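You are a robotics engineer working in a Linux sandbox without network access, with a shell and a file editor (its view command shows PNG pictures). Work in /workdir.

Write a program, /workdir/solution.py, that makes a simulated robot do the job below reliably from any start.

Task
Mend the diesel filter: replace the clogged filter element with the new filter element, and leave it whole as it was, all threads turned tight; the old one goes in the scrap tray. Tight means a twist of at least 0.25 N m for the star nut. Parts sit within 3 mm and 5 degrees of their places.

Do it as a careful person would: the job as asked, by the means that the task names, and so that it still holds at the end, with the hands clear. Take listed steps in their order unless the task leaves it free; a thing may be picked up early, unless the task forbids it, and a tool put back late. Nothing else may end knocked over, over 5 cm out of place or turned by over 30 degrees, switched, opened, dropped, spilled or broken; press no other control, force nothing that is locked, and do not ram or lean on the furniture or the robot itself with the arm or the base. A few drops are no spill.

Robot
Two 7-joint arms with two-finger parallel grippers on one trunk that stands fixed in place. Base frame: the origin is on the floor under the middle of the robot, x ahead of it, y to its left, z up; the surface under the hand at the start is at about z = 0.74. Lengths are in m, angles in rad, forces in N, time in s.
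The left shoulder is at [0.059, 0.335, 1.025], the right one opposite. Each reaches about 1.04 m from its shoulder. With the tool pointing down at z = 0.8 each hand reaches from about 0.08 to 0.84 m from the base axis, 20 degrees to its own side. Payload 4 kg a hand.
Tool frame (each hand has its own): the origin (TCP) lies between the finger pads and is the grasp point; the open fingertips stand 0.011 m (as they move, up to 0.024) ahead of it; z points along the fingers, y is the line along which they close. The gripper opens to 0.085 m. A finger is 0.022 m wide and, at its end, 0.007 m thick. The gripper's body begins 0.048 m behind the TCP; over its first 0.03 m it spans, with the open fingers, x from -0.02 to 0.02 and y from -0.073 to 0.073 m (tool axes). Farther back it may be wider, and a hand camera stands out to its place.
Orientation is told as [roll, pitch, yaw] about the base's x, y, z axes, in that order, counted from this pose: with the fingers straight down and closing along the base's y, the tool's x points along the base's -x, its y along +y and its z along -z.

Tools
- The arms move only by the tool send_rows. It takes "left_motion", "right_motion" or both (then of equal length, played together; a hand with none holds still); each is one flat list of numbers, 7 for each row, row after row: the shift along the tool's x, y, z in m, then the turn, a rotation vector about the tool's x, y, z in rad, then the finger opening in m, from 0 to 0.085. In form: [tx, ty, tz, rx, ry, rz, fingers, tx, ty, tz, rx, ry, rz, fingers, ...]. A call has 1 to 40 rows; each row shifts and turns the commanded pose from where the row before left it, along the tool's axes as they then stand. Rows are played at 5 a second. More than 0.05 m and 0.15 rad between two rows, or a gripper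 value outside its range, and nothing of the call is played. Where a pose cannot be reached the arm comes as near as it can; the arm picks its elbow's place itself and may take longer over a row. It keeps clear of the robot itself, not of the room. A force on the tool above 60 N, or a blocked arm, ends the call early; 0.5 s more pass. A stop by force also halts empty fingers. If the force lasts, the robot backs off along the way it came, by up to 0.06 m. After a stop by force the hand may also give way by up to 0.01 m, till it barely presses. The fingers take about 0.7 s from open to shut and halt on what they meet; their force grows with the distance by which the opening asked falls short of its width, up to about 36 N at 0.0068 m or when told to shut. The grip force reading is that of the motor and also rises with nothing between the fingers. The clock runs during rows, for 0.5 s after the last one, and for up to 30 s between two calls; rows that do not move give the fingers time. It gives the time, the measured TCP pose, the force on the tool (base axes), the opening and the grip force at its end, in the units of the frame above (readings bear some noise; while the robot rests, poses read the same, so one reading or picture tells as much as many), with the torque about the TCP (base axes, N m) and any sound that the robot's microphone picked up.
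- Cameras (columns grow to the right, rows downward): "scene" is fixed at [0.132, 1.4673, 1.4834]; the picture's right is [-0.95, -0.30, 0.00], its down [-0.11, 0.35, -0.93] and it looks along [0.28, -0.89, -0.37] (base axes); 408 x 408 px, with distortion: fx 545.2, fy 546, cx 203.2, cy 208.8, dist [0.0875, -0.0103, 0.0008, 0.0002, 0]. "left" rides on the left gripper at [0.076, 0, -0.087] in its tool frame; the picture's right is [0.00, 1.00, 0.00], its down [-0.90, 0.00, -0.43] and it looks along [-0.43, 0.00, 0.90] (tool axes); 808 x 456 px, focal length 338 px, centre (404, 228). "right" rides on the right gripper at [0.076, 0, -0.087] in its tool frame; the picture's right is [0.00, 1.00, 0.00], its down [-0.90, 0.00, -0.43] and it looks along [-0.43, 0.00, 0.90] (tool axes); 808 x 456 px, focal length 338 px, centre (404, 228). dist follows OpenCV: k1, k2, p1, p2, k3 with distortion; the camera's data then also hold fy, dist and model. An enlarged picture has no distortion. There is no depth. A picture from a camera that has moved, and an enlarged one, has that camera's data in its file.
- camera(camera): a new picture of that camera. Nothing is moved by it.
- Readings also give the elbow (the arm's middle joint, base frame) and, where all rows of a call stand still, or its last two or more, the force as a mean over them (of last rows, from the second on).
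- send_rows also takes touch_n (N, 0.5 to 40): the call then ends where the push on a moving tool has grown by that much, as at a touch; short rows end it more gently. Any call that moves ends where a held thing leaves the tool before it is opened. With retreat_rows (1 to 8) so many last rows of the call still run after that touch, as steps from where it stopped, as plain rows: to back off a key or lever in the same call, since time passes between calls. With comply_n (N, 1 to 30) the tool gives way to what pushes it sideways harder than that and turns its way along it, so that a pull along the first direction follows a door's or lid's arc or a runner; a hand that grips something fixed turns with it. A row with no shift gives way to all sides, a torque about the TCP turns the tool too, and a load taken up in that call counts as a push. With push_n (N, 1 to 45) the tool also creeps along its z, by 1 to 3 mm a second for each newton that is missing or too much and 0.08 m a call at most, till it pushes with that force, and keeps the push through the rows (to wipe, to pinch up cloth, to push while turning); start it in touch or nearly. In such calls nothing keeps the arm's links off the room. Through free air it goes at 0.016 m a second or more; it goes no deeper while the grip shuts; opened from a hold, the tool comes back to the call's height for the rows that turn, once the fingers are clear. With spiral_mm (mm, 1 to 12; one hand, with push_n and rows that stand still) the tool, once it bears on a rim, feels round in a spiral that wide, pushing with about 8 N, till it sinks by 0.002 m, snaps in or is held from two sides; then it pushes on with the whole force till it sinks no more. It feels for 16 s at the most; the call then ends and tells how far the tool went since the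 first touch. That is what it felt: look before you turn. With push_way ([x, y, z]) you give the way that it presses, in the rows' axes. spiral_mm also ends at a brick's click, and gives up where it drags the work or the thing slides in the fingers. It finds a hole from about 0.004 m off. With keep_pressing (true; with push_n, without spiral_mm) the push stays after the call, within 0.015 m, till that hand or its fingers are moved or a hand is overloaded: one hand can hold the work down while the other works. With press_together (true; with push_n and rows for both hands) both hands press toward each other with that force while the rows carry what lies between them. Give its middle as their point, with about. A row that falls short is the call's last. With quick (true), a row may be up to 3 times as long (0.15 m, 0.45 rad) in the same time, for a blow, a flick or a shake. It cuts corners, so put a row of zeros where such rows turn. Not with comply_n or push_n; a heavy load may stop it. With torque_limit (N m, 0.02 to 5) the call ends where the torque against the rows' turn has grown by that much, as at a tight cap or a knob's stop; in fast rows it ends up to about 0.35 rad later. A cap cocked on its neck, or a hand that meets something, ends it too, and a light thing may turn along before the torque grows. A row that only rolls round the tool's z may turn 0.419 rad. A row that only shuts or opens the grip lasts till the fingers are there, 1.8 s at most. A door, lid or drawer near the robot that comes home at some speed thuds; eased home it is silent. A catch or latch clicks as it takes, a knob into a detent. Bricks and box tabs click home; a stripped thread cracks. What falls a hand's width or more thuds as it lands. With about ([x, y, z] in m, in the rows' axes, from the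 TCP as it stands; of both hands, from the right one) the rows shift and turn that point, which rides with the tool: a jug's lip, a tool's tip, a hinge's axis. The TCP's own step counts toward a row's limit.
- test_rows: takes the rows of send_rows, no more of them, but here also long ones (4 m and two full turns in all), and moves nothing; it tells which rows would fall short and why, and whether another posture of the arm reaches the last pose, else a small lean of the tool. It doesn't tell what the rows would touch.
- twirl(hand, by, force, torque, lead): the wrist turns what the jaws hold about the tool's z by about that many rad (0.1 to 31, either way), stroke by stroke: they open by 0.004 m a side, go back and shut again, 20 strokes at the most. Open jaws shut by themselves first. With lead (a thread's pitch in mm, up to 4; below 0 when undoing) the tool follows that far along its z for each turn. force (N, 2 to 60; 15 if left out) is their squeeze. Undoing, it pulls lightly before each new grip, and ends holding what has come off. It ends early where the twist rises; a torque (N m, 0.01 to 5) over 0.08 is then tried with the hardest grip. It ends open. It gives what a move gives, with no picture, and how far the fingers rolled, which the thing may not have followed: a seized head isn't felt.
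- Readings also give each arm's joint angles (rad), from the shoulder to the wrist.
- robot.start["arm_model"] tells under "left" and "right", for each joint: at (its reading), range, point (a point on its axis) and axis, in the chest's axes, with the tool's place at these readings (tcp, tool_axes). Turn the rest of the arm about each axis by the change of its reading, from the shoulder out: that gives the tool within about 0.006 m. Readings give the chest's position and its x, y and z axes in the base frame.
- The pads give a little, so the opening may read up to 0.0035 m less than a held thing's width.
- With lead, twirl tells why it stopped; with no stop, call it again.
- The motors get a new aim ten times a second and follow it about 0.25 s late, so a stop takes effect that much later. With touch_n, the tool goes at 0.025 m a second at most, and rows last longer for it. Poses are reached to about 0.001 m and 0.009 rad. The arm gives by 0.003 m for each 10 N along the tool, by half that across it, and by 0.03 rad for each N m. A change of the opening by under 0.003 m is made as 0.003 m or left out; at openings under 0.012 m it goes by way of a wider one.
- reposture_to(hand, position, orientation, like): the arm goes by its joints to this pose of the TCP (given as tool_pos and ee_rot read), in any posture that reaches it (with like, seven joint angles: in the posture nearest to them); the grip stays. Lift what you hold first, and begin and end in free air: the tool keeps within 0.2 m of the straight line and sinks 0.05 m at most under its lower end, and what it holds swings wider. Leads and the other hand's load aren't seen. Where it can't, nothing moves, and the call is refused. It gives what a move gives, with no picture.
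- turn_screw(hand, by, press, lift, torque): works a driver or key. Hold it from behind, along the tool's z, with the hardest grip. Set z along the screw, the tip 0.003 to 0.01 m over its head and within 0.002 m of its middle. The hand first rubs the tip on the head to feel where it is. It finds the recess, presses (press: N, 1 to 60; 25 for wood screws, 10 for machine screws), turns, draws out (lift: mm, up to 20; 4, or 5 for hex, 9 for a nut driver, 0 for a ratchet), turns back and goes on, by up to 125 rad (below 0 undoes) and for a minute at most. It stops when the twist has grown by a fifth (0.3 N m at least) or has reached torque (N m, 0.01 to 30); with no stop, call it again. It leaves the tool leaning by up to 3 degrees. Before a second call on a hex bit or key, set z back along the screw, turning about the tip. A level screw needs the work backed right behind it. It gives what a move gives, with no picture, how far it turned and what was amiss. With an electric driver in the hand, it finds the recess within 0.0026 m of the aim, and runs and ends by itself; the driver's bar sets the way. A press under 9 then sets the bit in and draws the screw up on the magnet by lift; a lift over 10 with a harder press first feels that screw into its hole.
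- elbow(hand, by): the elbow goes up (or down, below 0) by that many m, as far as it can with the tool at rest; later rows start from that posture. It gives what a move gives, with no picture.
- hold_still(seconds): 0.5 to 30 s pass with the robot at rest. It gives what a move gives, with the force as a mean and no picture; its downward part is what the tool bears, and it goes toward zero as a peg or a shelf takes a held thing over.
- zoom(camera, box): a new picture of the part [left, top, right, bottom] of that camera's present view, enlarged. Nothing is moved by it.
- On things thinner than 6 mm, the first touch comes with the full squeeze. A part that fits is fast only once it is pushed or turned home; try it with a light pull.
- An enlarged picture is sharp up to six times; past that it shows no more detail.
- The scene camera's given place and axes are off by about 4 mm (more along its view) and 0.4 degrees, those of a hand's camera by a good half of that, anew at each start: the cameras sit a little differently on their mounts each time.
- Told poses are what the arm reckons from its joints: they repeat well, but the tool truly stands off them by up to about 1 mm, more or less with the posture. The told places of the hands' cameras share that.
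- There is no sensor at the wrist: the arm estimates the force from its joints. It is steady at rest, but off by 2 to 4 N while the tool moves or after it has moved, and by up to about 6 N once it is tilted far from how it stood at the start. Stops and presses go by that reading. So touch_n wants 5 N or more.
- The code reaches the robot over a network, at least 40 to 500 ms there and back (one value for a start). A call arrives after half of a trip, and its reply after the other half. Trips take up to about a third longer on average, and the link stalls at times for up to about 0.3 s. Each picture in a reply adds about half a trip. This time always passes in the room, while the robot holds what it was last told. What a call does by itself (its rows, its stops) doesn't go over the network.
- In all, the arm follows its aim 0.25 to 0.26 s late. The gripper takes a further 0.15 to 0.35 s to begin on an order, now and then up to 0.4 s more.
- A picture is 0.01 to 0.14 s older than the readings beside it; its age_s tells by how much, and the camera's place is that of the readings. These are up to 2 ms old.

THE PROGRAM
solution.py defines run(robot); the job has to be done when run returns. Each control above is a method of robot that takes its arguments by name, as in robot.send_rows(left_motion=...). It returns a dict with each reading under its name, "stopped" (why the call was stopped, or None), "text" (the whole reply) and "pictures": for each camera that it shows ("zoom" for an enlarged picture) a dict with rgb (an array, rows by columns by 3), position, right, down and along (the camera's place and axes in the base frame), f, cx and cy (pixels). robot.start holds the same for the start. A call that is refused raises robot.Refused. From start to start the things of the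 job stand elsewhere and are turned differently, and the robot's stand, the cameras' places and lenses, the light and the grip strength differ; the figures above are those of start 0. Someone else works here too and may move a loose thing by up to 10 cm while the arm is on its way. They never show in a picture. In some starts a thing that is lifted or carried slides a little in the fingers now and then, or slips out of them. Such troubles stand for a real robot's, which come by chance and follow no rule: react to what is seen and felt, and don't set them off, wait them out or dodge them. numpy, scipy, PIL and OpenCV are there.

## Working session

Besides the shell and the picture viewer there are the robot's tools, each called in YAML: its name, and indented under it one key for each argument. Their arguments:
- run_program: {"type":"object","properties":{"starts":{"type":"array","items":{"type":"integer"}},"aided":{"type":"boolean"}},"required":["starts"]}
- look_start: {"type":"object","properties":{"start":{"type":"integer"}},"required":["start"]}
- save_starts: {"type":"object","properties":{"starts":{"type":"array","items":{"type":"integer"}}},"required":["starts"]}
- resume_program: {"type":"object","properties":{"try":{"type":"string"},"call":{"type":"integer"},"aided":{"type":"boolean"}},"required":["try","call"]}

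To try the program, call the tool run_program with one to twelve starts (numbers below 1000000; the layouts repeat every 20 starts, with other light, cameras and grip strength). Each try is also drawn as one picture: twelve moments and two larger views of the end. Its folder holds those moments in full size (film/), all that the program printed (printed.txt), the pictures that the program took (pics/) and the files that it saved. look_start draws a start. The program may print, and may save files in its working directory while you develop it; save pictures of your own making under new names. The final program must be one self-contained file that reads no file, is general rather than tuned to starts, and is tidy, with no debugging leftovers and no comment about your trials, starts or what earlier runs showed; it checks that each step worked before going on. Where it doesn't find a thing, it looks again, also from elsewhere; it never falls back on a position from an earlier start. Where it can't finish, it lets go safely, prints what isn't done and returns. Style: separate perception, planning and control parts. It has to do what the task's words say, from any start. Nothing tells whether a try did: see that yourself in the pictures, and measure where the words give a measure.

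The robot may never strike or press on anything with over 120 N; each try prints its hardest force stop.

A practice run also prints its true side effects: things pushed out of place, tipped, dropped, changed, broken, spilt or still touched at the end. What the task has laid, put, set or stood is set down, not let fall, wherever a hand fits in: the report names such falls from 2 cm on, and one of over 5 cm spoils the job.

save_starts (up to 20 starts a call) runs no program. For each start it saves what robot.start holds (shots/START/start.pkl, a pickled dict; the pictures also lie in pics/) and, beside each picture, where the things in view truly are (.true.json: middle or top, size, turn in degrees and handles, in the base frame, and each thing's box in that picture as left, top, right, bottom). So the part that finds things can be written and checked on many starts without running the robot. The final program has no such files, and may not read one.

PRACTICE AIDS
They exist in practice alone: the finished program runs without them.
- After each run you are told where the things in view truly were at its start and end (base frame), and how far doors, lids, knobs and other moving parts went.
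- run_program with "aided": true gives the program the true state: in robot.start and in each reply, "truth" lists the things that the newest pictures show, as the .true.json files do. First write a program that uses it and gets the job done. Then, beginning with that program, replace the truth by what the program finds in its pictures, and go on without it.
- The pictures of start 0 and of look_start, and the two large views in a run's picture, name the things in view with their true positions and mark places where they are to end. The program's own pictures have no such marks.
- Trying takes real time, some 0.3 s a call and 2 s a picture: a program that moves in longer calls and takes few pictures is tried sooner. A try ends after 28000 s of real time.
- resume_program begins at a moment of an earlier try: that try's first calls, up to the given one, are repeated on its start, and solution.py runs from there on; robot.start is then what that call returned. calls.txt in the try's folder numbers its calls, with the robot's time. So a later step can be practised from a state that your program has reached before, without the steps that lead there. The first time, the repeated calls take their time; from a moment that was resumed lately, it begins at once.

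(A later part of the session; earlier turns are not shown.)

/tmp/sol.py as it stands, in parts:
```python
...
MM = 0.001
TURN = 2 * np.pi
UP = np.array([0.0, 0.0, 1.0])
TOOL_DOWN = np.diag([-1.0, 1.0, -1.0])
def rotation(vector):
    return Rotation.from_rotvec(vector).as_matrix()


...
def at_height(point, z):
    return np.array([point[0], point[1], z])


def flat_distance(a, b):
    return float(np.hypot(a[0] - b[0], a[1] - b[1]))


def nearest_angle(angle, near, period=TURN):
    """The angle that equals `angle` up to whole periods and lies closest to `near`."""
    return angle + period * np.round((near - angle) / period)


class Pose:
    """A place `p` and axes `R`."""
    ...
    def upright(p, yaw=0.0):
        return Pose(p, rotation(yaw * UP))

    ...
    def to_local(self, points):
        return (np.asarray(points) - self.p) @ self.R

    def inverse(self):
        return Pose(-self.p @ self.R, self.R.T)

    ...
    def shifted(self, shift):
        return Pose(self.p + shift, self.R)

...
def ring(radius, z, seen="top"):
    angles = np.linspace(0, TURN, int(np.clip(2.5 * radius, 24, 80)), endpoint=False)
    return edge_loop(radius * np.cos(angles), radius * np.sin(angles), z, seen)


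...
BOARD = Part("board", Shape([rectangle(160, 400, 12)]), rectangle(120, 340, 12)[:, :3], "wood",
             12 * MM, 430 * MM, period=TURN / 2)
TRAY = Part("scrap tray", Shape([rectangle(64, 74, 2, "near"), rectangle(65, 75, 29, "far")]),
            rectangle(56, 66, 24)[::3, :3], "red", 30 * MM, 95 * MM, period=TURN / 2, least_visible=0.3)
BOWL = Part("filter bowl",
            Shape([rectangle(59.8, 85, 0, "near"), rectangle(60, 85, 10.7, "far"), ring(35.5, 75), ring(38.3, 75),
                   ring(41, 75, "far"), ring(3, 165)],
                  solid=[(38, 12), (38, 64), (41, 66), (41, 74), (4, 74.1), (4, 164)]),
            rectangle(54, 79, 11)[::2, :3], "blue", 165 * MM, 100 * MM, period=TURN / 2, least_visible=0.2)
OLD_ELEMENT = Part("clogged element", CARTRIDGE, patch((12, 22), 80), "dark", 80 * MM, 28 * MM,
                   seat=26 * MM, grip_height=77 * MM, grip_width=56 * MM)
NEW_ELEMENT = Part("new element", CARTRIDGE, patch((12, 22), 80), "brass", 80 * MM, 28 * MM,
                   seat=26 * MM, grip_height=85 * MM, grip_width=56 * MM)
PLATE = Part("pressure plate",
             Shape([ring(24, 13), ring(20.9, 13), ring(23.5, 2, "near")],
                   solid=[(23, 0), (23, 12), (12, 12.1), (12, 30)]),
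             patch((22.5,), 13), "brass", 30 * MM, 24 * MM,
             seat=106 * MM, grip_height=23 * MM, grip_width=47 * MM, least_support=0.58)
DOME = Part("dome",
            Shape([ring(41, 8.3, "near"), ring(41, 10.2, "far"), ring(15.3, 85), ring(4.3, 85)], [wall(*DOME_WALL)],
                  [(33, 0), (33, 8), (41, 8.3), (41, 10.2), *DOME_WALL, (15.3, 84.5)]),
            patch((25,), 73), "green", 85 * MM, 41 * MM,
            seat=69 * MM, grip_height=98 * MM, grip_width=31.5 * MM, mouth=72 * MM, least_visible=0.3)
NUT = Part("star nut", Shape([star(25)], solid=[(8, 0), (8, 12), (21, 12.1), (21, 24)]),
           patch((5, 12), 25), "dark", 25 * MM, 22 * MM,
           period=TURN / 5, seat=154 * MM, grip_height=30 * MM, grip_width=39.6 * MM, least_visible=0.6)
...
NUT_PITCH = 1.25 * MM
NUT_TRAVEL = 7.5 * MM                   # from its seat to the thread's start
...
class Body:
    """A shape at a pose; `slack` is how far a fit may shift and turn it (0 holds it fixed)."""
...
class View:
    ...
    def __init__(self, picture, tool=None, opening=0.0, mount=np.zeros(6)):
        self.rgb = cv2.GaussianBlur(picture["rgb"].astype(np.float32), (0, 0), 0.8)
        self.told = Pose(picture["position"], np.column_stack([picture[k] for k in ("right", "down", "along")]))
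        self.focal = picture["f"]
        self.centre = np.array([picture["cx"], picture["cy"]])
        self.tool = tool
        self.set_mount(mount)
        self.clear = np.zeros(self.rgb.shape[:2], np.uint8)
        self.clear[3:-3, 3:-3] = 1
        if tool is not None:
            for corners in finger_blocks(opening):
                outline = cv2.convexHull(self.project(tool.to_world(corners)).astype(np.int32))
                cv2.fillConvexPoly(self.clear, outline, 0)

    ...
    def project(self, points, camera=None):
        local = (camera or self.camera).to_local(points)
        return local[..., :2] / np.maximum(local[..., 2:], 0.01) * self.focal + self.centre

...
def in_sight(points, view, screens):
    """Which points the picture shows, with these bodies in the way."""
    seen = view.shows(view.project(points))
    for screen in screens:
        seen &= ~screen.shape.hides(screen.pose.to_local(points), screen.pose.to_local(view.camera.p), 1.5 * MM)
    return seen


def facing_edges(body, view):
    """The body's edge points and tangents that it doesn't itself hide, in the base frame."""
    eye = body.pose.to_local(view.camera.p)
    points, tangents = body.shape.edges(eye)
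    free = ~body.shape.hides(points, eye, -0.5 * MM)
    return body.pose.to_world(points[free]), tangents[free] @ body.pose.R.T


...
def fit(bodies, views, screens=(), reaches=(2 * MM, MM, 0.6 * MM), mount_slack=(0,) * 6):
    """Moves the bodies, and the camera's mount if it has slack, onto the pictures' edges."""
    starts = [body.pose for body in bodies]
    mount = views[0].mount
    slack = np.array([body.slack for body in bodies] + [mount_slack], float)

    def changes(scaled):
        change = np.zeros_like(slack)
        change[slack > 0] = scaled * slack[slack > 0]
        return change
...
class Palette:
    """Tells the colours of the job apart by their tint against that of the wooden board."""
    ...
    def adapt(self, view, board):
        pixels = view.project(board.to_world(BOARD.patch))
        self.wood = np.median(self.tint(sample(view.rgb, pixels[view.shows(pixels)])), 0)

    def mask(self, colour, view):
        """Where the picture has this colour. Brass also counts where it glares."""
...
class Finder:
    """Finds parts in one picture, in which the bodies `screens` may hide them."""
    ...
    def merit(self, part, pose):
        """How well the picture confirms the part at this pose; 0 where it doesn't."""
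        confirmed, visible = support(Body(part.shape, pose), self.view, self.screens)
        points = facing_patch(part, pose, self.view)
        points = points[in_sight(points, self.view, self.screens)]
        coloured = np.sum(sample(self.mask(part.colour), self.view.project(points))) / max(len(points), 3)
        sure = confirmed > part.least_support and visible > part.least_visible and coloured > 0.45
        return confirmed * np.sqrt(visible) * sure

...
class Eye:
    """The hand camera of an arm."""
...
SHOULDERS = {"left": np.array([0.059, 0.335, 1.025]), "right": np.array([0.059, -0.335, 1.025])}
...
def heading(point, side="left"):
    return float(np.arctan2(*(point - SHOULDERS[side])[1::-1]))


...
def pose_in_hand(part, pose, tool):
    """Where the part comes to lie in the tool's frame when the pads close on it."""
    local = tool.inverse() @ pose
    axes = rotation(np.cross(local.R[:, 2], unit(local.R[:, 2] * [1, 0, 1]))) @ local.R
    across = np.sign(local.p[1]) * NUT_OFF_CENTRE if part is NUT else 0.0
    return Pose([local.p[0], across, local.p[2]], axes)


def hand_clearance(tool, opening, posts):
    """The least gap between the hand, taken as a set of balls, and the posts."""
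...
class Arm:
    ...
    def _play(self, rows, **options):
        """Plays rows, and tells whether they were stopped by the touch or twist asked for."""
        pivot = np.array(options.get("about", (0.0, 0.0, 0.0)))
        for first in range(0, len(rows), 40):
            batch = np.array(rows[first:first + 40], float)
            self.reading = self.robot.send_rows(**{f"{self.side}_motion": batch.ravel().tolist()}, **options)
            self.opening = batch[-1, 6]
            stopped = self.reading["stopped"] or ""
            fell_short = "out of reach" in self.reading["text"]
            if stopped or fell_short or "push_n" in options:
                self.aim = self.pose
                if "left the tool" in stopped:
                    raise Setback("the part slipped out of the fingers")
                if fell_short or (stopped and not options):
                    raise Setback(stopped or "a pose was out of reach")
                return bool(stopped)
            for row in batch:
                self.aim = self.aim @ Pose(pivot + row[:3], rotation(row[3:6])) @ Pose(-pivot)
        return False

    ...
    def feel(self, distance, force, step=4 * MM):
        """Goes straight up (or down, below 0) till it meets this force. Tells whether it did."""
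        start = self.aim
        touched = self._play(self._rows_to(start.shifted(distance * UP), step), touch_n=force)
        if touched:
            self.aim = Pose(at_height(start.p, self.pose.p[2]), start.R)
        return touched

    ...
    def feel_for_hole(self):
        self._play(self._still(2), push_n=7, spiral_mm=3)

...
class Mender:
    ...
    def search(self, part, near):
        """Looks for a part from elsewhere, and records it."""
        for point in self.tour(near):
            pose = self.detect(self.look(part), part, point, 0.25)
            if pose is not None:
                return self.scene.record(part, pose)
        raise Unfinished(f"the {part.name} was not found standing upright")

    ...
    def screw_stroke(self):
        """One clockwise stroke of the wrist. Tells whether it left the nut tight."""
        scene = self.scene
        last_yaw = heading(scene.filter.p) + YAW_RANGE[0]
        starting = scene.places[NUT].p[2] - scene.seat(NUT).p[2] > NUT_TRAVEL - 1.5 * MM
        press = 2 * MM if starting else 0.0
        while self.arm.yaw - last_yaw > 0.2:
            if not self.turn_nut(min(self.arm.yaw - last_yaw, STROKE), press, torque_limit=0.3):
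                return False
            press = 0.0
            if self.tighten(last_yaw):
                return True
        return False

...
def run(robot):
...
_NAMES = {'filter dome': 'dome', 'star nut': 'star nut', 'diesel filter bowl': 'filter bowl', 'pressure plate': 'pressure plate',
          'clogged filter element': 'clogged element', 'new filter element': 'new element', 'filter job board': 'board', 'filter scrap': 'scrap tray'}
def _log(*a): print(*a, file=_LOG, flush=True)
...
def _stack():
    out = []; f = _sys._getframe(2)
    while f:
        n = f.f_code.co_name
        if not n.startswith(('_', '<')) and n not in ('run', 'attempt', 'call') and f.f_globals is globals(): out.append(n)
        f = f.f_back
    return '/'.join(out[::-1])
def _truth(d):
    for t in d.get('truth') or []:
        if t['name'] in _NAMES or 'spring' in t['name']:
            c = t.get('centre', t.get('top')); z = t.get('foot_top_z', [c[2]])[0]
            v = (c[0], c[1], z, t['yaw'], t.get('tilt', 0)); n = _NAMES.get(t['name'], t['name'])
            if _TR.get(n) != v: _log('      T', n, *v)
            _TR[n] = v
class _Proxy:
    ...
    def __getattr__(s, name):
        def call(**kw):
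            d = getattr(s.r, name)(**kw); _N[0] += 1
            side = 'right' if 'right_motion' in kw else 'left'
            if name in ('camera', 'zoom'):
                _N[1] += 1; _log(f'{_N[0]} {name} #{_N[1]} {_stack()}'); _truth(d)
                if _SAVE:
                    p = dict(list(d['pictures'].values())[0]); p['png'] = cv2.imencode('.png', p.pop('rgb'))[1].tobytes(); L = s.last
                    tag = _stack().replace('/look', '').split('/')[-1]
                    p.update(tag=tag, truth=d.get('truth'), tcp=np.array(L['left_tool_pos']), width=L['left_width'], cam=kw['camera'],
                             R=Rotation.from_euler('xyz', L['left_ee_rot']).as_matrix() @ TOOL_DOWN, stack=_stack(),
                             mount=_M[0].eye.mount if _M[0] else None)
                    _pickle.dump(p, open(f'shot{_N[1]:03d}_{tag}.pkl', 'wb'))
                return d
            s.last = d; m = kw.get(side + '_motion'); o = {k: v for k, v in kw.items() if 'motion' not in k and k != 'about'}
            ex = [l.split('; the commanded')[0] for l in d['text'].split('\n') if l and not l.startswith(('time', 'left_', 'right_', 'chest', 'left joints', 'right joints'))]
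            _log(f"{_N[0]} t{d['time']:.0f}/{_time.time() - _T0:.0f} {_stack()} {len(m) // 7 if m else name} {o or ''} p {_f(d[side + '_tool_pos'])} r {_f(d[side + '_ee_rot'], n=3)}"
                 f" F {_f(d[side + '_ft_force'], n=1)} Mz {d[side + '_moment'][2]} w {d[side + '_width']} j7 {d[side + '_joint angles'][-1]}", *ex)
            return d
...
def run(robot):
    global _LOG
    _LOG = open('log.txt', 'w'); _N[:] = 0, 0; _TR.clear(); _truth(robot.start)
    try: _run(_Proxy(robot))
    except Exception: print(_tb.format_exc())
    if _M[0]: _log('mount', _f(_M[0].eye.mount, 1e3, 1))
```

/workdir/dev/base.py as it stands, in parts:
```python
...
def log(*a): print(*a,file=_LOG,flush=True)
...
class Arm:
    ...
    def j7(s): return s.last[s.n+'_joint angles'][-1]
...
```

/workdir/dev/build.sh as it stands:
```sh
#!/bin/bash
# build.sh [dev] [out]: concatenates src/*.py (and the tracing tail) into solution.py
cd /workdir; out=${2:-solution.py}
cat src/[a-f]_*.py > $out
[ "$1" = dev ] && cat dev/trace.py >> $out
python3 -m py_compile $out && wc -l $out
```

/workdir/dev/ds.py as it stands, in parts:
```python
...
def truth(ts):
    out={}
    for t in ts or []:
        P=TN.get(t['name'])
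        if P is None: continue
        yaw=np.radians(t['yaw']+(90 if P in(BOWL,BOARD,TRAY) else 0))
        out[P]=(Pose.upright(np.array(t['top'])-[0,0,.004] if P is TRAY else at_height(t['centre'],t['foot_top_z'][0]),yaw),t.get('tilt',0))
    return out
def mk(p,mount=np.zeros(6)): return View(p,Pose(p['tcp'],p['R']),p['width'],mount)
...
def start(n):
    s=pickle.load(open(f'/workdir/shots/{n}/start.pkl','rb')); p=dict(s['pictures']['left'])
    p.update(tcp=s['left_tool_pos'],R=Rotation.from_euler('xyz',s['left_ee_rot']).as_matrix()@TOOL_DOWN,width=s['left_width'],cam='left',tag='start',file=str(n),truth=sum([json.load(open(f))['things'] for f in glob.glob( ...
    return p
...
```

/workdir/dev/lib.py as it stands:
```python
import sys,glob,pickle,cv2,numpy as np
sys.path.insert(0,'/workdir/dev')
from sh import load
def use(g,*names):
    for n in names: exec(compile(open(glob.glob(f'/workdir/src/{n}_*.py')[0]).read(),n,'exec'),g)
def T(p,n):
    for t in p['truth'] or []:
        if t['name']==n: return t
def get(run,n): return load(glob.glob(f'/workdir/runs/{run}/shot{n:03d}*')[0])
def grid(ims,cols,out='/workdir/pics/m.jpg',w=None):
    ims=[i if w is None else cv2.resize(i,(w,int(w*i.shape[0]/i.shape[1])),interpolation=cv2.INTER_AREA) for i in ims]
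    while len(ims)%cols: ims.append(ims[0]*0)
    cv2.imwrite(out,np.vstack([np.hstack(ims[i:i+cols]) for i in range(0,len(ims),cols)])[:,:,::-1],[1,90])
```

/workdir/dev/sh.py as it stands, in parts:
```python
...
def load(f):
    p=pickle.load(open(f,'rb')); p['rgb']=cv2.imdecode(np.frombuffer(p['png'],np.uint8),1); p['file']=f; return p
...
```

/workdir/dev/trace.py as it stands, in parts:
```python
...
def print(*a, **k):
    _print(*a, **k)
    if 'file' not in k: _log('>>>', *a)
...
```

```bash
cd /workdir; cat > dev/mock.py <<'EOF'
# kinematic mock with a fake Finder (real one on the start picture). usage: mock.py [slip=p] [mover=p] [seed=n] starts...
import pickle,json,glob,sys,os,numpy as np,time
os.system('/workdir/dev/build.sh dev /tmp/sol.py >/dev/null')
exec(compile(open('/tmp/sol.py').read(),'/tmp/sol.py','exec'))
_SAVE=False
OPT={k:float(v) for k,v in (a.split('=') for a in sys.argv[1:] if '=' in a)}
PARTS={p.name:p for p in (BOARD,TRAY,BOWL,OLD_ELEMENT,NEW_ELEMENT,PLATE,DOME,NUT)}
class World:
    class Refused(Exception): pass
    def __init__(s,n):
        s.rng=np.random.default_rng(n+1000*int(OPT.get('seed',0)))
        s.start=pickle.load(open(f'/workdir/shots/{n%20}/start.pkl','rb')); s.d=dict(s.start); s.d.pop('pictures')
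        s.P={}
        for f in glob.glob(f'/workdir/shots/{n%20}/pics/*.true.json'):
            for t in json.load(open(f))['things']:
                if t['name'] in _NAMES:
                    P=PARTS[_NAMES[t['name']]]
                    s.P[P]=Pose.upright(np.array(t['top'])-[0,0,.004] if P is TRAY else at_height(t['centre'],t['foot_top_z'][0]),np.radians(t['yaw']+(90 if P in(BOWL,BOARD,TRAY) else 0)))
        f=s.P[BOWL].p
        for P in (OLD_ELEMENT,PLATE,DOME,NUT): s.P[P]=Pose(f+P.seat*UP,s.P[P].R if P in s.P else np.eye(3))
        s.tool={h:Pose(s.d[h+'_tool_pos'],Rotation.from_euler('xyz',s.d[h+'_ee_rot']).as_matrix()@TOOL_DOWN) for h in('left','right')}
        s.j7={h:s.d[h+'_joint angles'][-1] for h in s.tool}; s.w=.085; s.asked=.085; s.held=None; s.thread=-0.3; s.t=0; s.engaged=True
        p=s.start['pictures']['left']; s.cam=s.tool['left'].inverse()@Pose(p['position'],np.column_stack([p[k] for k in('right','down','along')]))
        s.warn=set(); s.moved=False; s.maxD=0; s.minD=9
    def on_stud(s,P): return flat_distance(s.P[P].p,s.P[BOWL].p)<(1.4*MM if P is s.held else 3*MM) and s.P[P].p[2]+P.mouth<s.P[BOWL].p[2]+.165
    def floor(s,P,pose):
        f=s.P[BOWL].p; d=flat_distance(pose.p,f)
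        if d<1.4*MM or (d<4*MM and pose.p[2]+P.mouth<f[2]+.162): return f[2]+P.seat+(NUT_TRAVEL if P is NUT else 0)
        if d<P.radius: return f[2]+.165-P.mouth
        if np.all(abs(s.P[TRAY].to_local(pose.p)[:2])<[.06,.07]): return .756
        return .752 if np.all(abs(s.P[BOARD].to_local(pose.p)[:2])<[.16,.4]) else .74
    def drop(s,why):
        P=s.held; s.held=None; pose=s.P[P]
        if P is NUT and s.engaged: return
        z=s.floor(P,pose)
        if pose.p[2]-z>.02: s.warn.add(f'{why} {P.name} fell {pose.p[2]-z:.3f}')
        s.P[P]=Pose.upright(at_height(s.P[BOWL].p if flat_distance(pose.p,s.P[BOWL].p)<4*MM else pose.p,z),pose.yaw)
    def fingers(s,w):
        T=s.tool['left']; s.asked=w
        if s.held and w>s.held.grip_width: s.drop('released')
        if not s.held:
            s.w=w
            for P in (NUT,DOME,PLATE,OLD_ELEMENT,NEW_ELEMENT):
                if w<P.grip_width and np.linalg.norm(s.P[P].p+P.grip_height*UP-T.p)<.008:
                    s.held=P; s.w=P.grip_width; s.inh=T.inverse()@s.P[P]; s.z0=T.p[2]
                    if not s.on_stud(P): s.inh=pose_in_hand(P,s.P[P],T)
                    s.slip=s.rng.uniform(.003,.03) if s.rng.random()<OPT.get('slip',0) else 9
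                    break
    def twist(s): return .12+(max(0,-s.thread)*1.4 if s.engaged and s.held is NUT else 0)
    def reply(s,stopped=None,text=''):
        d=dict(s.d,stopped=stopped,text=text or stopped or '',time=s.t,left_width=round(s.w,4),left_moment=[0,0,round(s.twist()+s.rng.normal(0,.1),2)])
        for h,T in s.tool.items():
            d[h+'_tool_pos']=list(T.p.round(4)); d[h+'_ee_rot']=list(Rotation.from_matrix(T.R@TOOL_DOWN).as_euler('xyz').round(3)); d[h+'_joint angles']=[0]*6+[round(s.j7[h],3)]
        return d
    def hold_still(s,seconds): s.t+=seconds; return s.reply()
    def send_rows(s,**k):
        h='left' if 'left_motion' in k else 'right'; sg=1 if h=='left' else -1
        m=np.reshape(k[h+'_motion'],(-1,7)); assert 1<=len(m)<=40; piv=np.array(k.get('about',[0,0,0.])); s.t+=.8; tw0=s.twist()
        if h=='left' and not s.moved and s.rng.random()<OPT.get('mover',0):
            c=[P for P in (NEW_ELEMENT,NUT,DOME,PLATE) if P is not s.held and flat_distance(s.P[P].p,s.P[BOWL].p)>.05]; P=c[s.rng.integers(len(c))]
            if s.tool[h].p[2]>.93:
                q=s.P[P].shifted(at_height(s.rng.uniform(-.07,.07,2),0))
                if flat_distance(q.p,s.P[BOWL].p)>.14 and all(flat_distance(q.p,s.P[o].p)>.09 for o in c if o is not P):
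                    s.P[P]=Pose(at_height(q.p,s.floor(P,q)),q.R); s.moved=True; _log('*** moved',P.name,s.P[P].p)
        for r in m:
            assert np.linalg.norm(r[:3])<=.05 and (np.linalg.norm(r[3:6])<=.15 or (abs(r[5])<=.419 and not r[:5].any())) and 0<=r[6]<=.085,r
            s.t+=max(.2,np.linalg.norm(r[:3])/.025*('touch_n' in k),abs(r[5])/1.15)
            n=int(max(np.linalg.norm(r[:3])/.0005*('touch_n' in k),1))
            for _ in range(n):
                T0=s.tool[h]; T=T0@Pose(piv+r[:3]/n,rotation(r[3:6]/n))@Pose(-piv)
                dy=nearest_angle(T.yaw-T0.yaw,0); D=np.linalg.norm(T.p-.31*T.R[:,2]-SHOULDERS[h]); j=s.j7[h]+sg*(heading(T.p,h)-heading(T0.p,h)-dy)
                if h=='left': s.maxD=max(s.maxD,D); s.minD=min(s.minD,D)
                if D>.73 or D<.28 or abs(j)>max(3.07,abs(s.j7[h])+.02): s.warn.add(f'reach {_stack()} D={D:.3f} j7={j:.2f}'); return s.reply(text='out of reach')
                P=s.held if h=='left' else None; hit=False
                if P is NUT and s.engaged:
                    s.thread+=dy; z=s.P[BOWL].p[2]+NUT.seat+max(s.thread,0)*NUT_PITCH/TURN
                    s.P[P]=Pose.upright(at_height(s.P[BOWL].p,z),(T@s.inh).yaw); hit=abs((T@s.inh).p[2]-z)>1.7*MM
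                    if s.thread>6*TURN: s.engaged=False
                    if s.twist()>1.3: s.warn.add('overtight')
                    if s.twist()-tw0>k.get('torque_limit',9): s.tool[h]=T; s.j7[h]=j; return s.reply('the torque grew by the amount asked')
                elif P:
                    pose=T@s.inh; z=s.floor(P,s.P[P]); hit=pose.p[2]<z-.0005 and T.p[2]<T0.p[2]
                    if P is NUT and dy<0 and s.on_stud(P) and pose.p[2]<z+.0003: s.engaged=True; s.thread=6*TURN
                    if not hit: s.P[P]=pose
                    if flat_distance(pose.p,s.P[BOWL].p)>.005 and flat_distance(pose.p,s.P[BOWL].p)<P.radius+.004 and pose.p[2]<s.P[BOWL].p[2]+.16: s.warn.add(f'{P.name} hits stud {_stack()}')
                    if T.p[2]-s.z0>s.slip: s.drop('slip'); s.w=0; _log('*** slip'); s.tool[h]=T; s.j7[h]=j; return s.reply('the held thing left the tool')
                if h=='left':
                    for Q in (NEW_ELEMENT,OLD_ELEMENT,NUT,DOME,PLATE):
                        q=s.P[Q].p
                        if Q is not P and flat_distance(q,T.p)>.06 and hand_clearance(T,s.w,np.array([[*q[:2],Q.radius,q[2]+Q.height]]))<0: s.warn.add(f'hand near {Q.name} {_stack()}')
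                if hit and 'touch_n' in k: return s.reply('the force on the tool changed by as much as was asked')
                s.tool[h]=T; s.j7[h]=j
            if h=='left' and r[6]!=s.asked: s.fingers(r[6]); s.t+=1
        if 'spiral_mm' in k:
            sh=at_height(s.P[BOWL].p-s.P[s.held].p,-.003)
            if np.linalg.norm(sh[:2])<.004: s.tool[h]=s.tool[h].shifted(sh); s.P[s.held]=s.tool[h]@s.inh
        return s.reply()
    def camera(s,camera,box=None):
        c=s.tool['left']@s.cam; f,cx,cy=338,404,228; s.t+=.3
        if box: assert 0<=box[0]<box[2]<=808 and 0<=box[1]<box[3]<=456,box; k=808/(box[2]-box[0]); f,cx,cy=f*k,(cx-box[0])*k,(cy-box[1])*k
        return dict(s.reply(),pictures={'zoom' if box else camera:dict(rgb=np.zeros((456,808,3),np.uint8),position=c.p,right=c.R[:,0],down=c.R[:,1],along=c.R[:,2],f=f,cx=cx,cy=cy)})
    zoom=camera
def fake(v): return v.rgb[200,400].sum()==0
def vis(self,part,pose):
    pts=facing_edges(Body(part.shape,pose),self.view)[0]; return in_sight(pts,self.view,self.screens).mean()
_loc=Finder._candidates; _merit=Finder.merit; _share=Finder.share; _fit=fit
def cands(self,part,guess,radius,spread,count):
    if not fake(self.view): yield from _loc(self,part,guess,radius,spread,count); return
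    t=W.P[PARTS[part.name]]
    if flat_distance(t.p,guess.p)<radius+.002 and abs(t.p[2]-guess.p[2])<.007:
        t=t.shifted(W.rng.normal(0,OPT.get('noise',.0004),3))
        yield Pose(t.p,rotation((nearest_angle(t.yaw,guess.yaw,part.period)-t.yaw)*UP)@t.R if part.period else guess.R)
def merit(self,part,pose):
    if not fake(self.view): return _merit(self,part,pose)
    v=vis(self,part,pose)
    if v<part.least_visible+.1: _log('      (visible',part.name,round(v,2),')')
    return v*(v>part.least_visible)
def share(self,colour,points):
    if not fake(self.view): return _share(self,colour,points)
    seen=_share(self,colour,points)[0]; return seen,seen*(colour=='wood')
def fit(bodies,views,*a,**k):
    if not fake(views[0]): _fit(bodies,views,*a,**k)
Finder._candidates=cands; Finder.merit=merit; Finder.share=share
_adapt=Palette.adapt; Palette.adapt=lambda s,v,b: None if fake(v) else _adapt(s,v,b)
Eye.calibrate=lambda s,*a: W.P[BOWL]
for n in [int(a) for a in sys.argv[1:] if '=' not in a]:
    os.makedirs(f'/tmp/m/{n}',exist_ok=True); os.chdir(f'/tmp/m/{n}'); W=World(n); t=time.time(); _print(n,end=' ')
    run(W); f=W.P[BOWL].p
    ok=all(np.linalg.norm(W.P[P].p-f-P.seat*UP)<.002 for P in (NEW_ELEMENT,PLATE,DOME,NUT)) and abs(W.P[OLD_ELEMENT].p[2]-.756)<1e-3
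    _print(f'   ok={ok} twist={-W.thread*1.4:.2f} sim={W.t:.0f} calls={_N} cpu={time.time()-t:.0f} D={W.minD:.3f}..{W.maxD:.3f}',*W.warn)
EOF
python3 dev/mock.py 0; head -c 6000 /tmp/m/0/log.txt
```

```text
0 The filter is mended.
   ok=True twist=0.52 sim=628 calls=[285, 59] cpu=8 D=0.403..0.715
      locate filter bowl 0.9s 0.5832 0.0630 0.7501 yaw -0.2 lean 0.0 moved 83.2 -37.0 -1.9 m 0.77 
1 t3/1 survey/move 9  p 0.2800 -0.3570 1.1500 r 0.000 0.000 -0.841 F -0.1 0.0 0.0 Mz -0.01 w 0.0851 j7 2.403
2 t11/1 survey/travel/move 36  p 0.6032 0.0641 0.9750 r 0.000 0.000 -1.520 F 0.0 0.0 0.0 Mz 0.18 w 0.085 j7 -2.175
3 zoom #1 survey/look/look
      locate filter bowl 0.0s 0.5848 0.0701 0.7525 yaw -0.0 lean 0.0 moved 1.6 7.1 0.5 m 1.00 
4 t15/1 survey/travel/move 17  p 0.5924 0.0808 0.9950 r 0.000 0.000 2.663 F 0.0 0.0 0.0 Mz 0.05 w 0.085 j7 -0.057
5 zoom #2 survey/look/look
      locate filter bowl 0.0s 0.5848 0.0700 0.7511 yaw -0.0 lean 0.0 moved 1.6 7.0 -0.9 m 1.00 
6 t19/1 survey/travel/move 16  p 0.5725 0.0800 0.9750 r 0.000 0.000 0.563 F 0.0 0.0 0.0 Mz -0.0 w 0.085 j7 2.026
7 zoom #3 survey/look/look
      locate filter bowl 0.0s 0.5848 0.0699 0.7522 yaw -0.0 lean 0.0 moved 1.6 6.8 0.2 m 1.00 
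      locate board 0.8s 0.6502 0.0638 0.7413 yaw -0.0 lean 0.0 moved 65.2 -6.2 1.3 m 0.75 
      locate new element 0.3s 0.5099 0.2050 0.7479 yaw -0.0 lean 0.0 moved -75.1 135.0 7.9 m 0.73 
      locate new element 0.2s 0.5086 0.2060 0.7525 yaw -0.0 lean 0.0 moved -76.4 136.0 0.5 m 0.76 
      locate scrap tray 0.7s 0.5922 -0.2198 0.7341 yaw -0.6 lean 0.0 moved 7.2 -289.8 -5.9 m 0.78 
      locate scrap tray 0.6s 0.5825 -0.2060 0.7486 yaw -0.5 lean 0.0 moved -2.5 -276.0 -3.4 m 0.82 
8 t24/4 take_off/pick/hover_over/travel/move 18  p 0.5854 0.0712 0.9800 r 0.000 0.000 2.827 F 0.0 0.0 0.0 Mz 0.11 w 0.085 j7 -0.242
9 t26/4 take_off/pick/hover_over/set_fingers 1  p 0.5854 0.0712 0.9800 r 0.000 0.000 2.827 F 0.0 0.0 0.0 Mz 0.05 w 0.0616 j7 -0.242
10 zoom #4 take_off/pick/hover_over/sight/glance/look/look
      locate star nut 0.0s 0.5854 0.0700 0.9057 yaw -18.0 lean 0.0 moved 0.4 0.0 -0.3 m 1.00 
11 t32/4 take_off/pick/unscrew/grip_nut/hover_over/travel/move 22  p 0.5854 0.0687 0.9800 r 0.000 0.000 0.000 F 0.0 0.0 0.0 Mz 0.07 w 0.0616 j7 2.582
12 zoom #5 take_off/pick/unscrew/grip_nut/hover_over/sight/glance/look/look
      locate star nut 0.0s 0.5846 0.0699 0.9059 yaw -18.0 lean 0.0 moved -0.8 -0.1 0.2 m 1.00 
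13 t33/4 take_off/pick/unscrew/grip_nut/lower_round/move 1  p 0.5846 0.0686 0.9800 r 0.000 0.000 0.000 F 0.0 0.0 0.0 Mz 0.14 w 0.0616 j7 2.581
14 t36/4 take_off/pick/unscrew/grip_nut/lower_round/lower_to/feel 12 {'touch_n': 6.0} p 0.5846 0.0686 0.9359 r 0.000 0.000 0.000 F 0.0 0.0 0.0 Mz 0.05 w 0.0616 j7 2.581
15 zoom #6 take_off/pick/unscrew/grip_nut/close_on/glance/look/look
      locate star nut 0.0s 0.5853 0.0706 0.9055 yaw -18.0 lean 0.0 moved 0.7 0.7 -0.4 m 1.00 
16 t38/4 take_off/pick/unscrew/grip_nut/close_on/settle/move 2  p 0.5853 0.0693 0.9355 r 0.000 0.000 0.000 F 0.0 0.0 0.0 Mz 0.25 w 0.0616 j7 2.583
17 t40/4 take_off/pick/unscrew/grip_nut/close_on/set_fingers 1  p 0.5853 0.0693 0.9355 r 0.000 0.000 0.000 F 0.0 0.0 0.0 Mz 0.51 w 0.0396 j7 2.583
18 t48/4 take_off/pick/unscrew/turn_nut/roll 39  p 0.5841 0.0702 0.9365 r 0.000 0.000 -1.257 F 0.0 0.0 0.0 Mz 0.32 w 0.0396 j7 -2.443
19 t50/4 take_off/pick/unscrew/grip_nut/release/set_fingers 1  p 0.5841 0.0702 0.9365 r 0.000 0.000 -1.257 F 0.0 0.0 0.0 Mz 0.25 w 0.0616 j7 -2.443
20 t55/4 take_off/pick/unscrew/grip_nut/roll 13  p 0.5853 0.0693 0.9365 r 0.000 0.000 0.000 F 0.0 0.0 0.0 Mz -0.0 w 0.0616 j7 2.583
21 zoom #7 take_off/pick/unscrew/grip_nut/close_on/glance/look/look
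      locate star nut 0.0s 0.5853 0.0695 0.9071 yaw -90.0 lean 0.0 moved -0.1 -1.1 0.6 m 1.00 
22 t57/4 take_off/pick/unscrew/grip_nut/close_on/settle/move 2  p 0.5853 0.0682 0.9371 r 0.000 0.000 0.000 F 0.0 0.0 0.0 Mz 0.19 w 0.0616 j7 2.581
23 t59/4 take_off/pick/unscrew/grip_nut/close_on/set_fingers 1  p 0.5853 0.0682 0.9371 r 0.000 0.000 0.000 F 0.0 0.0 0.0 Mz 0.08 w 0.0396 j7 2.581
24 t67/4 take_off/pick/unscrew/turn_nut/roll 39  p 0.5840 0.0690 0.9381 r 0.000 0.000 -1.257 F 0.0 0.0 0.0 Mz 0.29 w 0.0396 j7 -2.445
25 t69/4 take_off/pick/unscrew/grip_nut/release/set_fingers 1  p 0.5840 0.0690 0.9381 r 0.000 0.000 -1.257 F 0.0 0.0 0.0 Mz 0.15 w 0.0616 j7 -2.445
26 t75/4 take_off/pick/unscrew/grip_nut/roll 13  p 0.5853 0.0682 0.9381 r 0.000 0.000 0.000 F 0.0 0.0 0.0 Mz 0.28 w 0.0616 j7 2.581
27 zoom #8 take_off/pick/unscrew/grip_nut/close_on/glance/look/look
      locate star nut 0.0s 0.5853 0.0691 0.9080 yaw -162.0 lean 0.0 moved 0.0 -0.3 -0.1 m 1.00 
28 t76/4 take_off/pick/unscrew/grip_nut/close_on/settle/move 2  p 0.5853 0.0678 0.9380 r 0.000 0.000 0.000 F 0.0 0.0 0.0 Mz 0.22 w 0.0616 j7 2.58
29 t78/4 take_off/pick/unscrew/grip_nut/close_on/set_fingers 1  p 0.5853 0.0678 0.9380 r 0.000 0.000 0.000 F 0.0 0.0 0.0 Mz 0.18 w 0.0396 j7 2.58
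30 t87/4 take_off/pick/unscrew/turn_nut/roll 39  p 0.5840 0.0687 0.9390 r 0.000 0.000 -1.257 F 0.0 0.0 0.0 Mz -0.01 w 0.0396 j7 -2.446
31 t89/4 take_off/pick/unscrew/grip_nut/release/set_fingers 1  p 0.5840 0.0687 0.9390 r 0.000 0.000 -1.257 F 0.0 0.0 0.0 Mz 0.21 w 0.0616 j7 -2.446
32 t94/4 take_off/pick/unscrew/grip_nut/roll 13  p 0.5853 0.0678 0.9390 r 0.000 0.000 0.000 F 0.0 0.0 0.0 Mz 0.32 w 0.0616 j7 2.58
33 zoom #9 take_off/pick/unscrew/grip_nut/close_on/glance/look/look
      locate star nut 0.0s 0.5847 0.0698 0.9085 yaw 126.0 lean 0.0 moved -0.5 0.7 -0.5 m 1.00 
34 t95/4 take_off/pick/unscrew/grip_nut/close_on/settle/move 2  p 0.5847 0.0685 0.9385 r 0.000 0.000 0.000 F 0.0 0.0 0.0 Mz 0.18 w 0.0616 j7 2.581
35 t97/4 take_off/pick/unscrew/grip_nut/close_on/set_fingers 1  p 0.5847 0.0685 0.9385 r 0.000 0.000 0.000 F 0.0 0.0 0.0 Mz 0.04 w 0.0396 j7 2.581
36 t106/4 take_off/pick/unscrew/turn_nut/roll 39  p 0.5835 0.0695 0.9395 r 0.000 0.000 -1.257 F 0.0 0.0 0.0 Mz 0.09 w 0.0396 j7 -2.445
37 t108/4 take_off/pick/unscrew/grip_nut/release/set_fingers 1  p 0.5835 0.0695 0.9395 r 0.000 0.000 -1.257 F 0.0 0.0 0.0 Mz 0.08 w 0.0616 j7 -2.445
38 t113/4 take_off/pick/unscrew/grip_nut/roll 13  p 0.5847 0.0685 0.9395 r 0.000 0.000 0.000 F 0.0 0.0 0.0 Mz 0.14 w 0.0616 j7 2.581
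39 zoom #10 take_off/pick/unscrew/grip_nut/close_on/glance/l
```

```bash
cd /workdir; python3 dev/mock.py $(seq 1 19) 2>&1 | cut -c1-260
```

```text
Traceback (most recent call last):
  File "/workdir/dev/mock.py", line 127, in <module>
    os.makedirs(f'/tmp/m/{n}',exist_ok=True); os.chdir(f'/tmp/m/{n}'); W=World(n); t=time.time(); _print(n,end=' ')
                                                                         ~~~~~^^^
  File "/workdir/dev/mock.py", line 19, in __init__
    f=s.P[BOWL].p
      ~~~^^^^^^
KeyError: <__main__.Part object at 0x7fadde3e6c10>
```

```bash
cd /workdir; python3 - <<'EOF'
import json,glob
for n in range(20):
    names={}
    for f in glob.glob(f'/workdir/shots/{n}/pics/*.true.json'):
        for t in json.load(open(f))['things']: names[t['name']]=t.get('centre',t.get('top'))
    print(n,{k[:10]:v[:2] for k,v in names.items() if k not in('star nut',)})
EOF
```

```text
0 {'new filter': [0.512, 0.211], 'filter dom': [0.585, 0.07], 'filter scr': [0.585, -0.195], 'diesel fil': [0.585, 0.07], 'filter job': [0.655, 0.07]}
1 {'new filter': [0.476, 0.278], 'filter dom': [0.535, 0.02], 'filter scr': [0.535, -0.245]}
2 {'new filter': [0.466, 0.283], 'filter dom': [0.535, 0.02], 'filter scr': [0.535, -0.245], 'scrap tray': [0.535, -0.245], 'diesel fil': [0.535, 0.02], 'filter job': [0.605, 0.02]}
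3 {'new filter': [0.45, 0.252], 'filter dom': [0.535, 0.02], 'filter scr': [0.535, -0.245], 'scrap tray': [0.535, -0.245], 'diesel fil': [0.535, 0.02], 'filter job': [0.605, 0.02]}
4 {'new filter': [0.58, 0.223], 'filter dom': [0.635, 0.02], 'filter scr': [0.635, -0.245]}
5 {'new filter': [0.449, 0.24], 'filter dom': [0.535, 0.02], 'filter scr': [0.535, -0.245], 'diesel fil': [0.535, 0.02]}
6 {'new filter': [0.494, 0.304], 'filter dom': [0.535, 0.02], 'filter scr': [0.535, -0.245], 'diesel fil': [0.535, 0.02], 'filter job': [0.605, 0.02]}
7 {'new filter': [0.609, 0.276], 'filter dom': [0.635, 0.12], 'filter scr': [0.635, -0.145]}
8 {'new filter': [0.515, 0.293], 'filter dom': [0.535, 0.07], 'filter scr': [0.535, -0.195], 'diesel fil': [0.535, 0.07], 'scrap tray': [0.535, -0.195]}
9 {'new filter': [0.544, 0.329], 'filter dom': [0.585, 0.07], 'filter scr': [0.585, -0.195], 'diesel fil': [0.585, 0.07]}
10 {'new filter': [0.497, 0.217], 'filter dom': [0.585, 0.07], 'filter scr': [0.585, -0.195], 'scrap tray': [0.585, -0.195], 'diesel fil': [0.585, 0.07], 'filter job': [0.655, 0.07]}
11 {'new filter': [0.569, 0.234], 'filter dom': [0.635, 0.07], 'filter scr': [0.635, -0.195], 'diesel fil': [0.635, 0.07]}
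12 {'new filter': [0.64, 0.31], 'filter dom': [0.635, 0.02], 'filter scr': [0.635, -0.245]}
13 {'new filter': [0.501, 0.063], 'filter dom': [0.535, -0.08], 'filter scr': [0.535, -0.345], 'diesel fil': [0.535, -0.08], 'filter job': [0.605, -0.08], 'scrap tray': [0.535, -0.345]}
14 {'new filter': [0.588, 0.256], 'filter dom': [0.585, -0.03], 'filter scr': [0.585, -0.295], 'diesel fil': [0.585, -0.03], 'scrap tray': [0.585, -0.295]}
15 {'new filter': [0.45, 0.202], 'filter dom': [0.535, 0.02], 'filter scr': [0.535, -0.245], 'scrap tray': [0.535, -0.245], 'diesel fil': [0.535, 0.02], 'filter job': [0.605, 0.02]}
16 {'new filter': [0.543, 0.237], 'filter dom': [0.585, 0.02], 'filter scr': [0.585, -0.245], 'diesel fil': [0.585, 0.02]}
17 {'new filter': [0.473, 0.338], 'filter dom': [0.535, 0.07], 'filter scr': [0.535, -0.195], 'scrap tray': [0.535, -0.195], 'diesel fil': [0.535, 0.07]}
18 {'new filter': [0.589, 0.23], 'filter dom': [0.585, 0.07], 'filter scr': [0.585, -0.195], 'diesel fil': [0.585, 0.07], 'filter job': [0.655, 0.07]}
19 {'new filter': [0.472, 0.217], 'filter dom': [0.535, 0.02], 'filter scr': [0.535, -0.245], 'scrap tray': [0.535, -0.245], 'diesel fil': [0.535, 0.02]}
```

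```bash
cd /workdir; python3 - <<'EOF'
s=open('dev/mock.py').read()
s=s.replace("        f=s.P[BOWL].p\n        for P in (OLD","        f=at_height(s.P[DOME].p,.752); s.P[BOWL]=Pose(f); s.P[BOARD]=Pose(f+[.07,0,-.012])\n        for P in (OLD")
open('dev/mock.py','w').write(s)
EOF
python3 dev/mock.py $(seq 1 19) 2>&1 | cut -c1-260
```

```text
1 The filter is mended.
   ok=True twist=0.52 sim=628 calls=[284, 59] cpu=7 D=0.364..0.715
2 The filter is mended.
   ok=True twist=0.52 sim=627 calls=[285, 61] cpu=7 D=0.365..0.715
3 The filter is mended.
   ok=True twist=0.52 sim=629 calls=[287, 61] cpu=7 D=0.409..0.715
4 The filter is mended.
   ok=True twist=0.52 sim=627 calls=[285, 60] cpu=7 D=0.432..0.725
5 The filter is mended.
   ok=True twist=0.52 sim=627 calls=[285, 60] cpu=6 D=0.357..0.715
6 The filter is mended.
   ok=True twist=0.52 sim=628 calls=[287, 61] cpu=6 D=0.354..0.715
7 The filter is mended.
   ok=True twist=0.52 sim=628 calls=[286, 60] cpu=6 D=0.419..0.715
8 The filter is mended.
   ok=True twist=0.52 sim=630 calls=[288, 62] cpu=6 D=0.355..0.715
9 The filter is mended.
   ok=True twist=0.52 sim=627 calls=[289, 63] cpu=10 D=0.382..0.715
10 The filter is mended.
   ok=True twist=0.52 sim=647 calls=[301, 64] cpu=7 D=0.409..0.715
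11 The filter is mended.
   ok=True twist=0.52 sim=624 calls=[284, 60] cpu=7 D=0.414..0.715
12 The filter is mended.
   ok=True twist=0.52 sim=627 calls=[283, 60] cpu=7 D=0.460..0.725
13 The filter is mended.
   ok=True twist=0.52 sim=625 calls=[284, 59] cpu=7 D=0.436..0.722
14 The filter is mended.
   ok=True twist=0.52 sim=629 calls=[284, 59] cpu=7 D=0.437..0.715
15 The filter is mended.
   ok=True twist=0.52 sim=624 calls=[282, 60] cpu=7 D=0.408..0.715
16 The filter is mended.
   ok=True twist=0.52 sim=627 calls=[285, 60] cpu=7 D=0.407..0.715
17 The filter is mended.
   ok=True twist=0.59 sim=632 calls=[292, 60] cpu=7 D=0.355..0.715
18 The filter is mended.
   ok=True twist=0.52 sim=626 calls=[285, 61] cpu=7 D=0.400..0.715
19 The filter is mended.
   ok=True twist=0.52 sim=624 calls=[283, 60] cpu=8 D=0.357..0.715
```

```bash
cd /workdir; cat > dev/t4.py <<'EOF'
# parking spots chosen by the mock, drawn on the start pictures with the wood mask
from ds import *
import re
ims=[]
for n in map(int,sys.argv[1:]):
    p=start(n); v=mk(p); pal=Palette(); t=truth(p['truth']); f=at_height(t[DOME][0].p,.74)
    pal.adapt(v,Pose(f+[.07,0,0])); m=pal.mask('wood',v); im=p['rgb'].copy(); im[m==0]=im[m==0]//2+[60,0,60]
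    for l in open(f'/tmp/m/{n}/log.txt'):
        g=re.search(r'park/set_down/lower_to/feel.* p (\S+) (\S+) (\S+)',l)
        if g:
            q=np.array([float(g[1]),float(g[2]),.752]); u=v.project(q+ring(25,0)[:,:3]).astype(np.int32); cv2.polylines(im,[u],True,(0,255,0),2); print(n,(q-f)[:2].round(2),end=' ')
    print(); cv2.putText(im,str(n),(4,30),0,1,(255,255,0),2); ims.append(im)
grid(ims,3,w=600)
EOF
cd dev; python3 t4.py 0 1 4 6 7 9 10 12 13 14 17 18
```

```text
0 [0.06 0.22] 0 [-0.2   0.06] 0 [-0.04  0.32] 
1 [-0.22  0.  ] 1 [-0.18  0.14] 1 [0.08 0.22] 
4 [-0.22  0.  ] 4 [-0.2   0.14] 4 [-0.24 -0.14] 
6 [-0.2  0.1] 6 [0.08 0.2 ] 6 [-0.2  -0.06] 
7 [-0.22  0.  ] 7 [-0.18  0.14] 7 [-0.26 -0.14] 
9 [0.02 0.18] 9 [-0.22 -0.  ] 9 [-0.16  0.16] 
10 [-0.22  0.  ] 10 [0.04 0.22] 10 [-0.26 -0.14] 
12 [-0.22  0.  ] 12 [-0.16  0.16] 12 [-0.24 -0.14] 
13 [0.1 0.2] 13 [-0.18  0.12] 13 [-0.02  0.3 ] 
14 [-0.22 -0.  ] 14 [-0.16  0.16] 14 [-0.24 -0.14] 
17 [-0.22  0.  ] 17 [-0.16  0.16] 17 [0.06 0.2 ] 
18 [-0.22  0.  ] 18 [-0.16  0.16] 18 [-0.26 -0.14] 
```

View /workdir/pics/m.jpg

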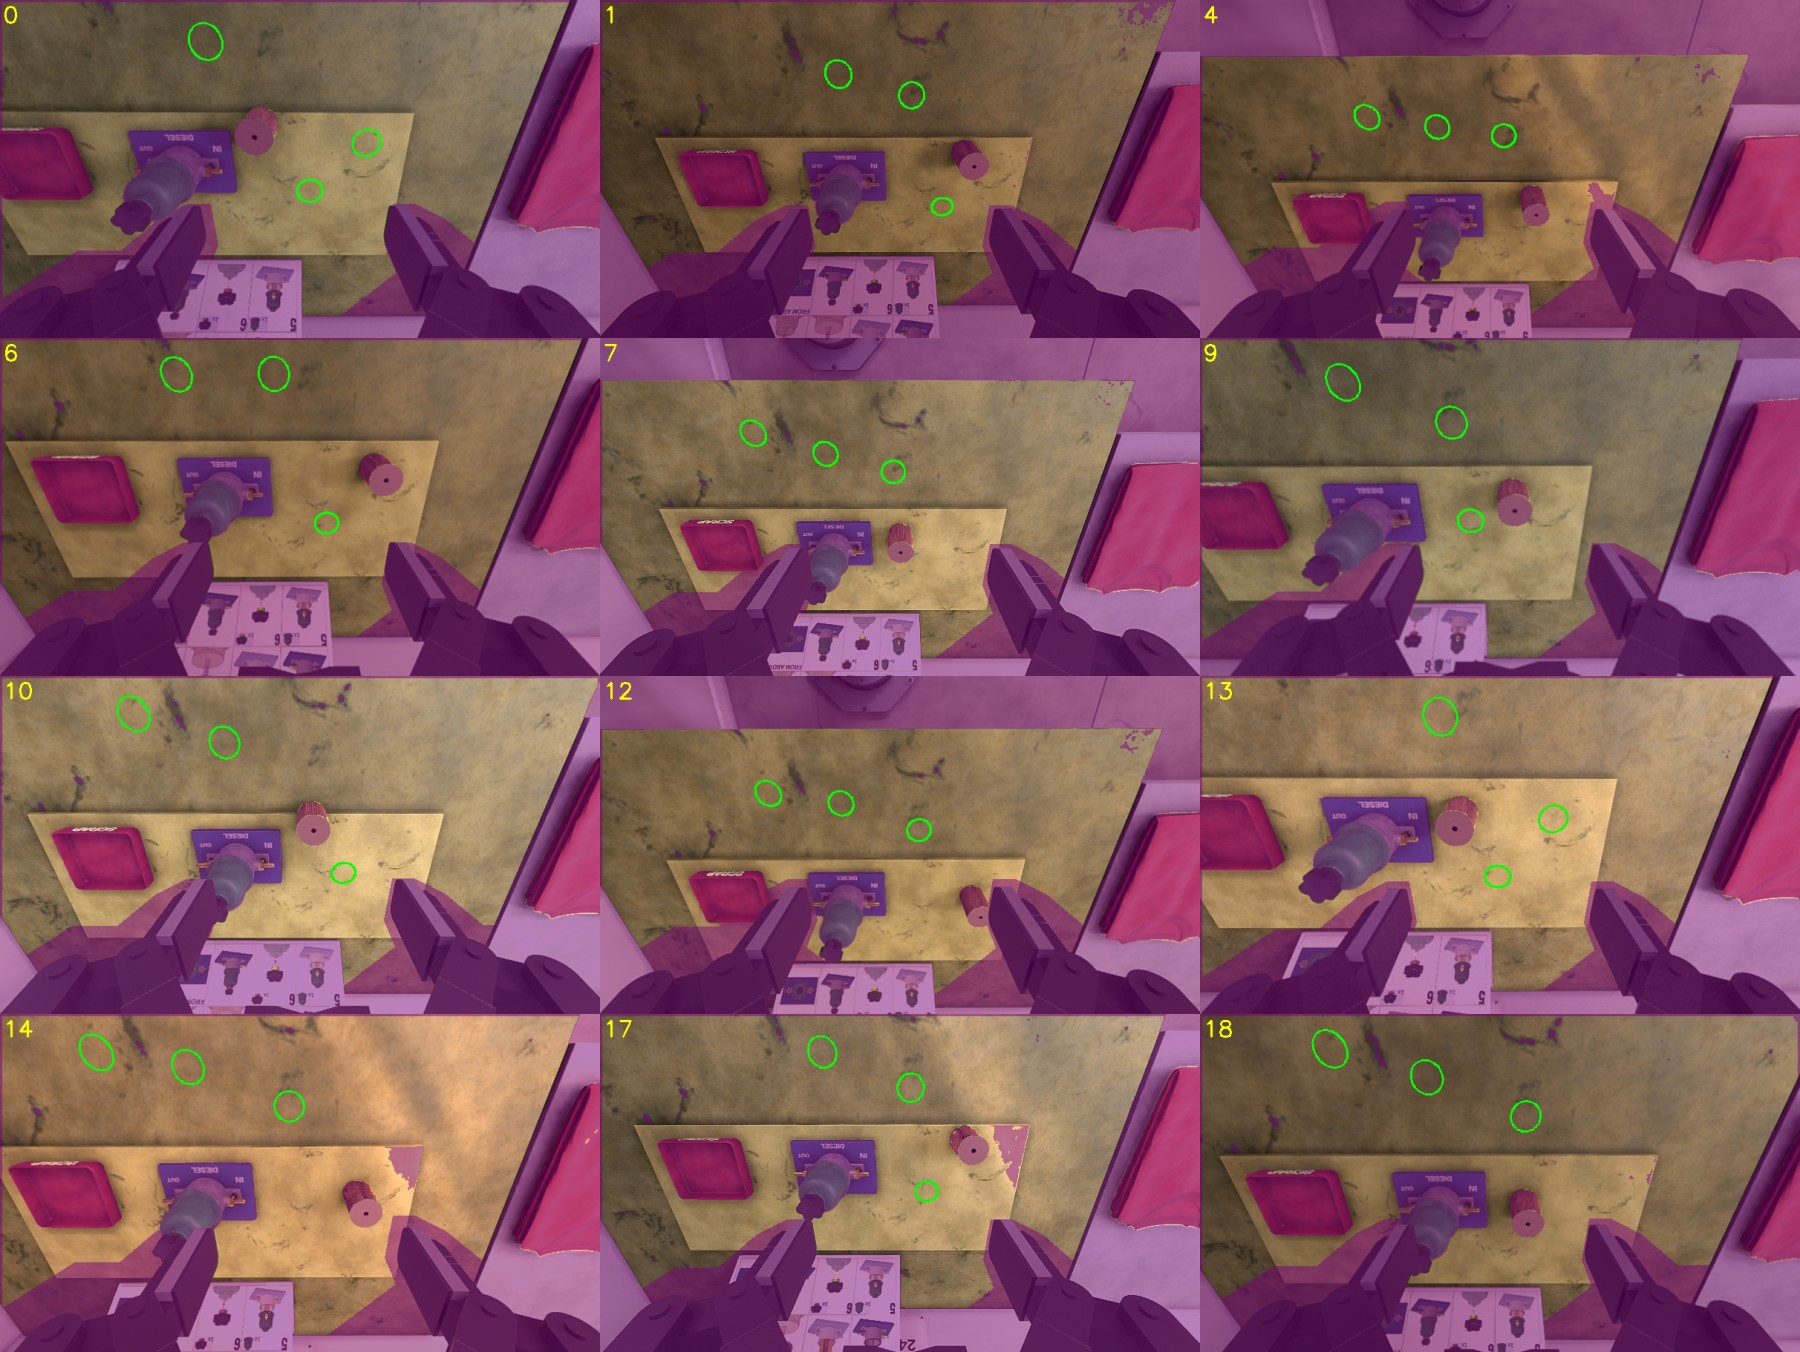

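```bash
cd /workdir; dev/build.sh dev
```

```text
1506 solution.py
```

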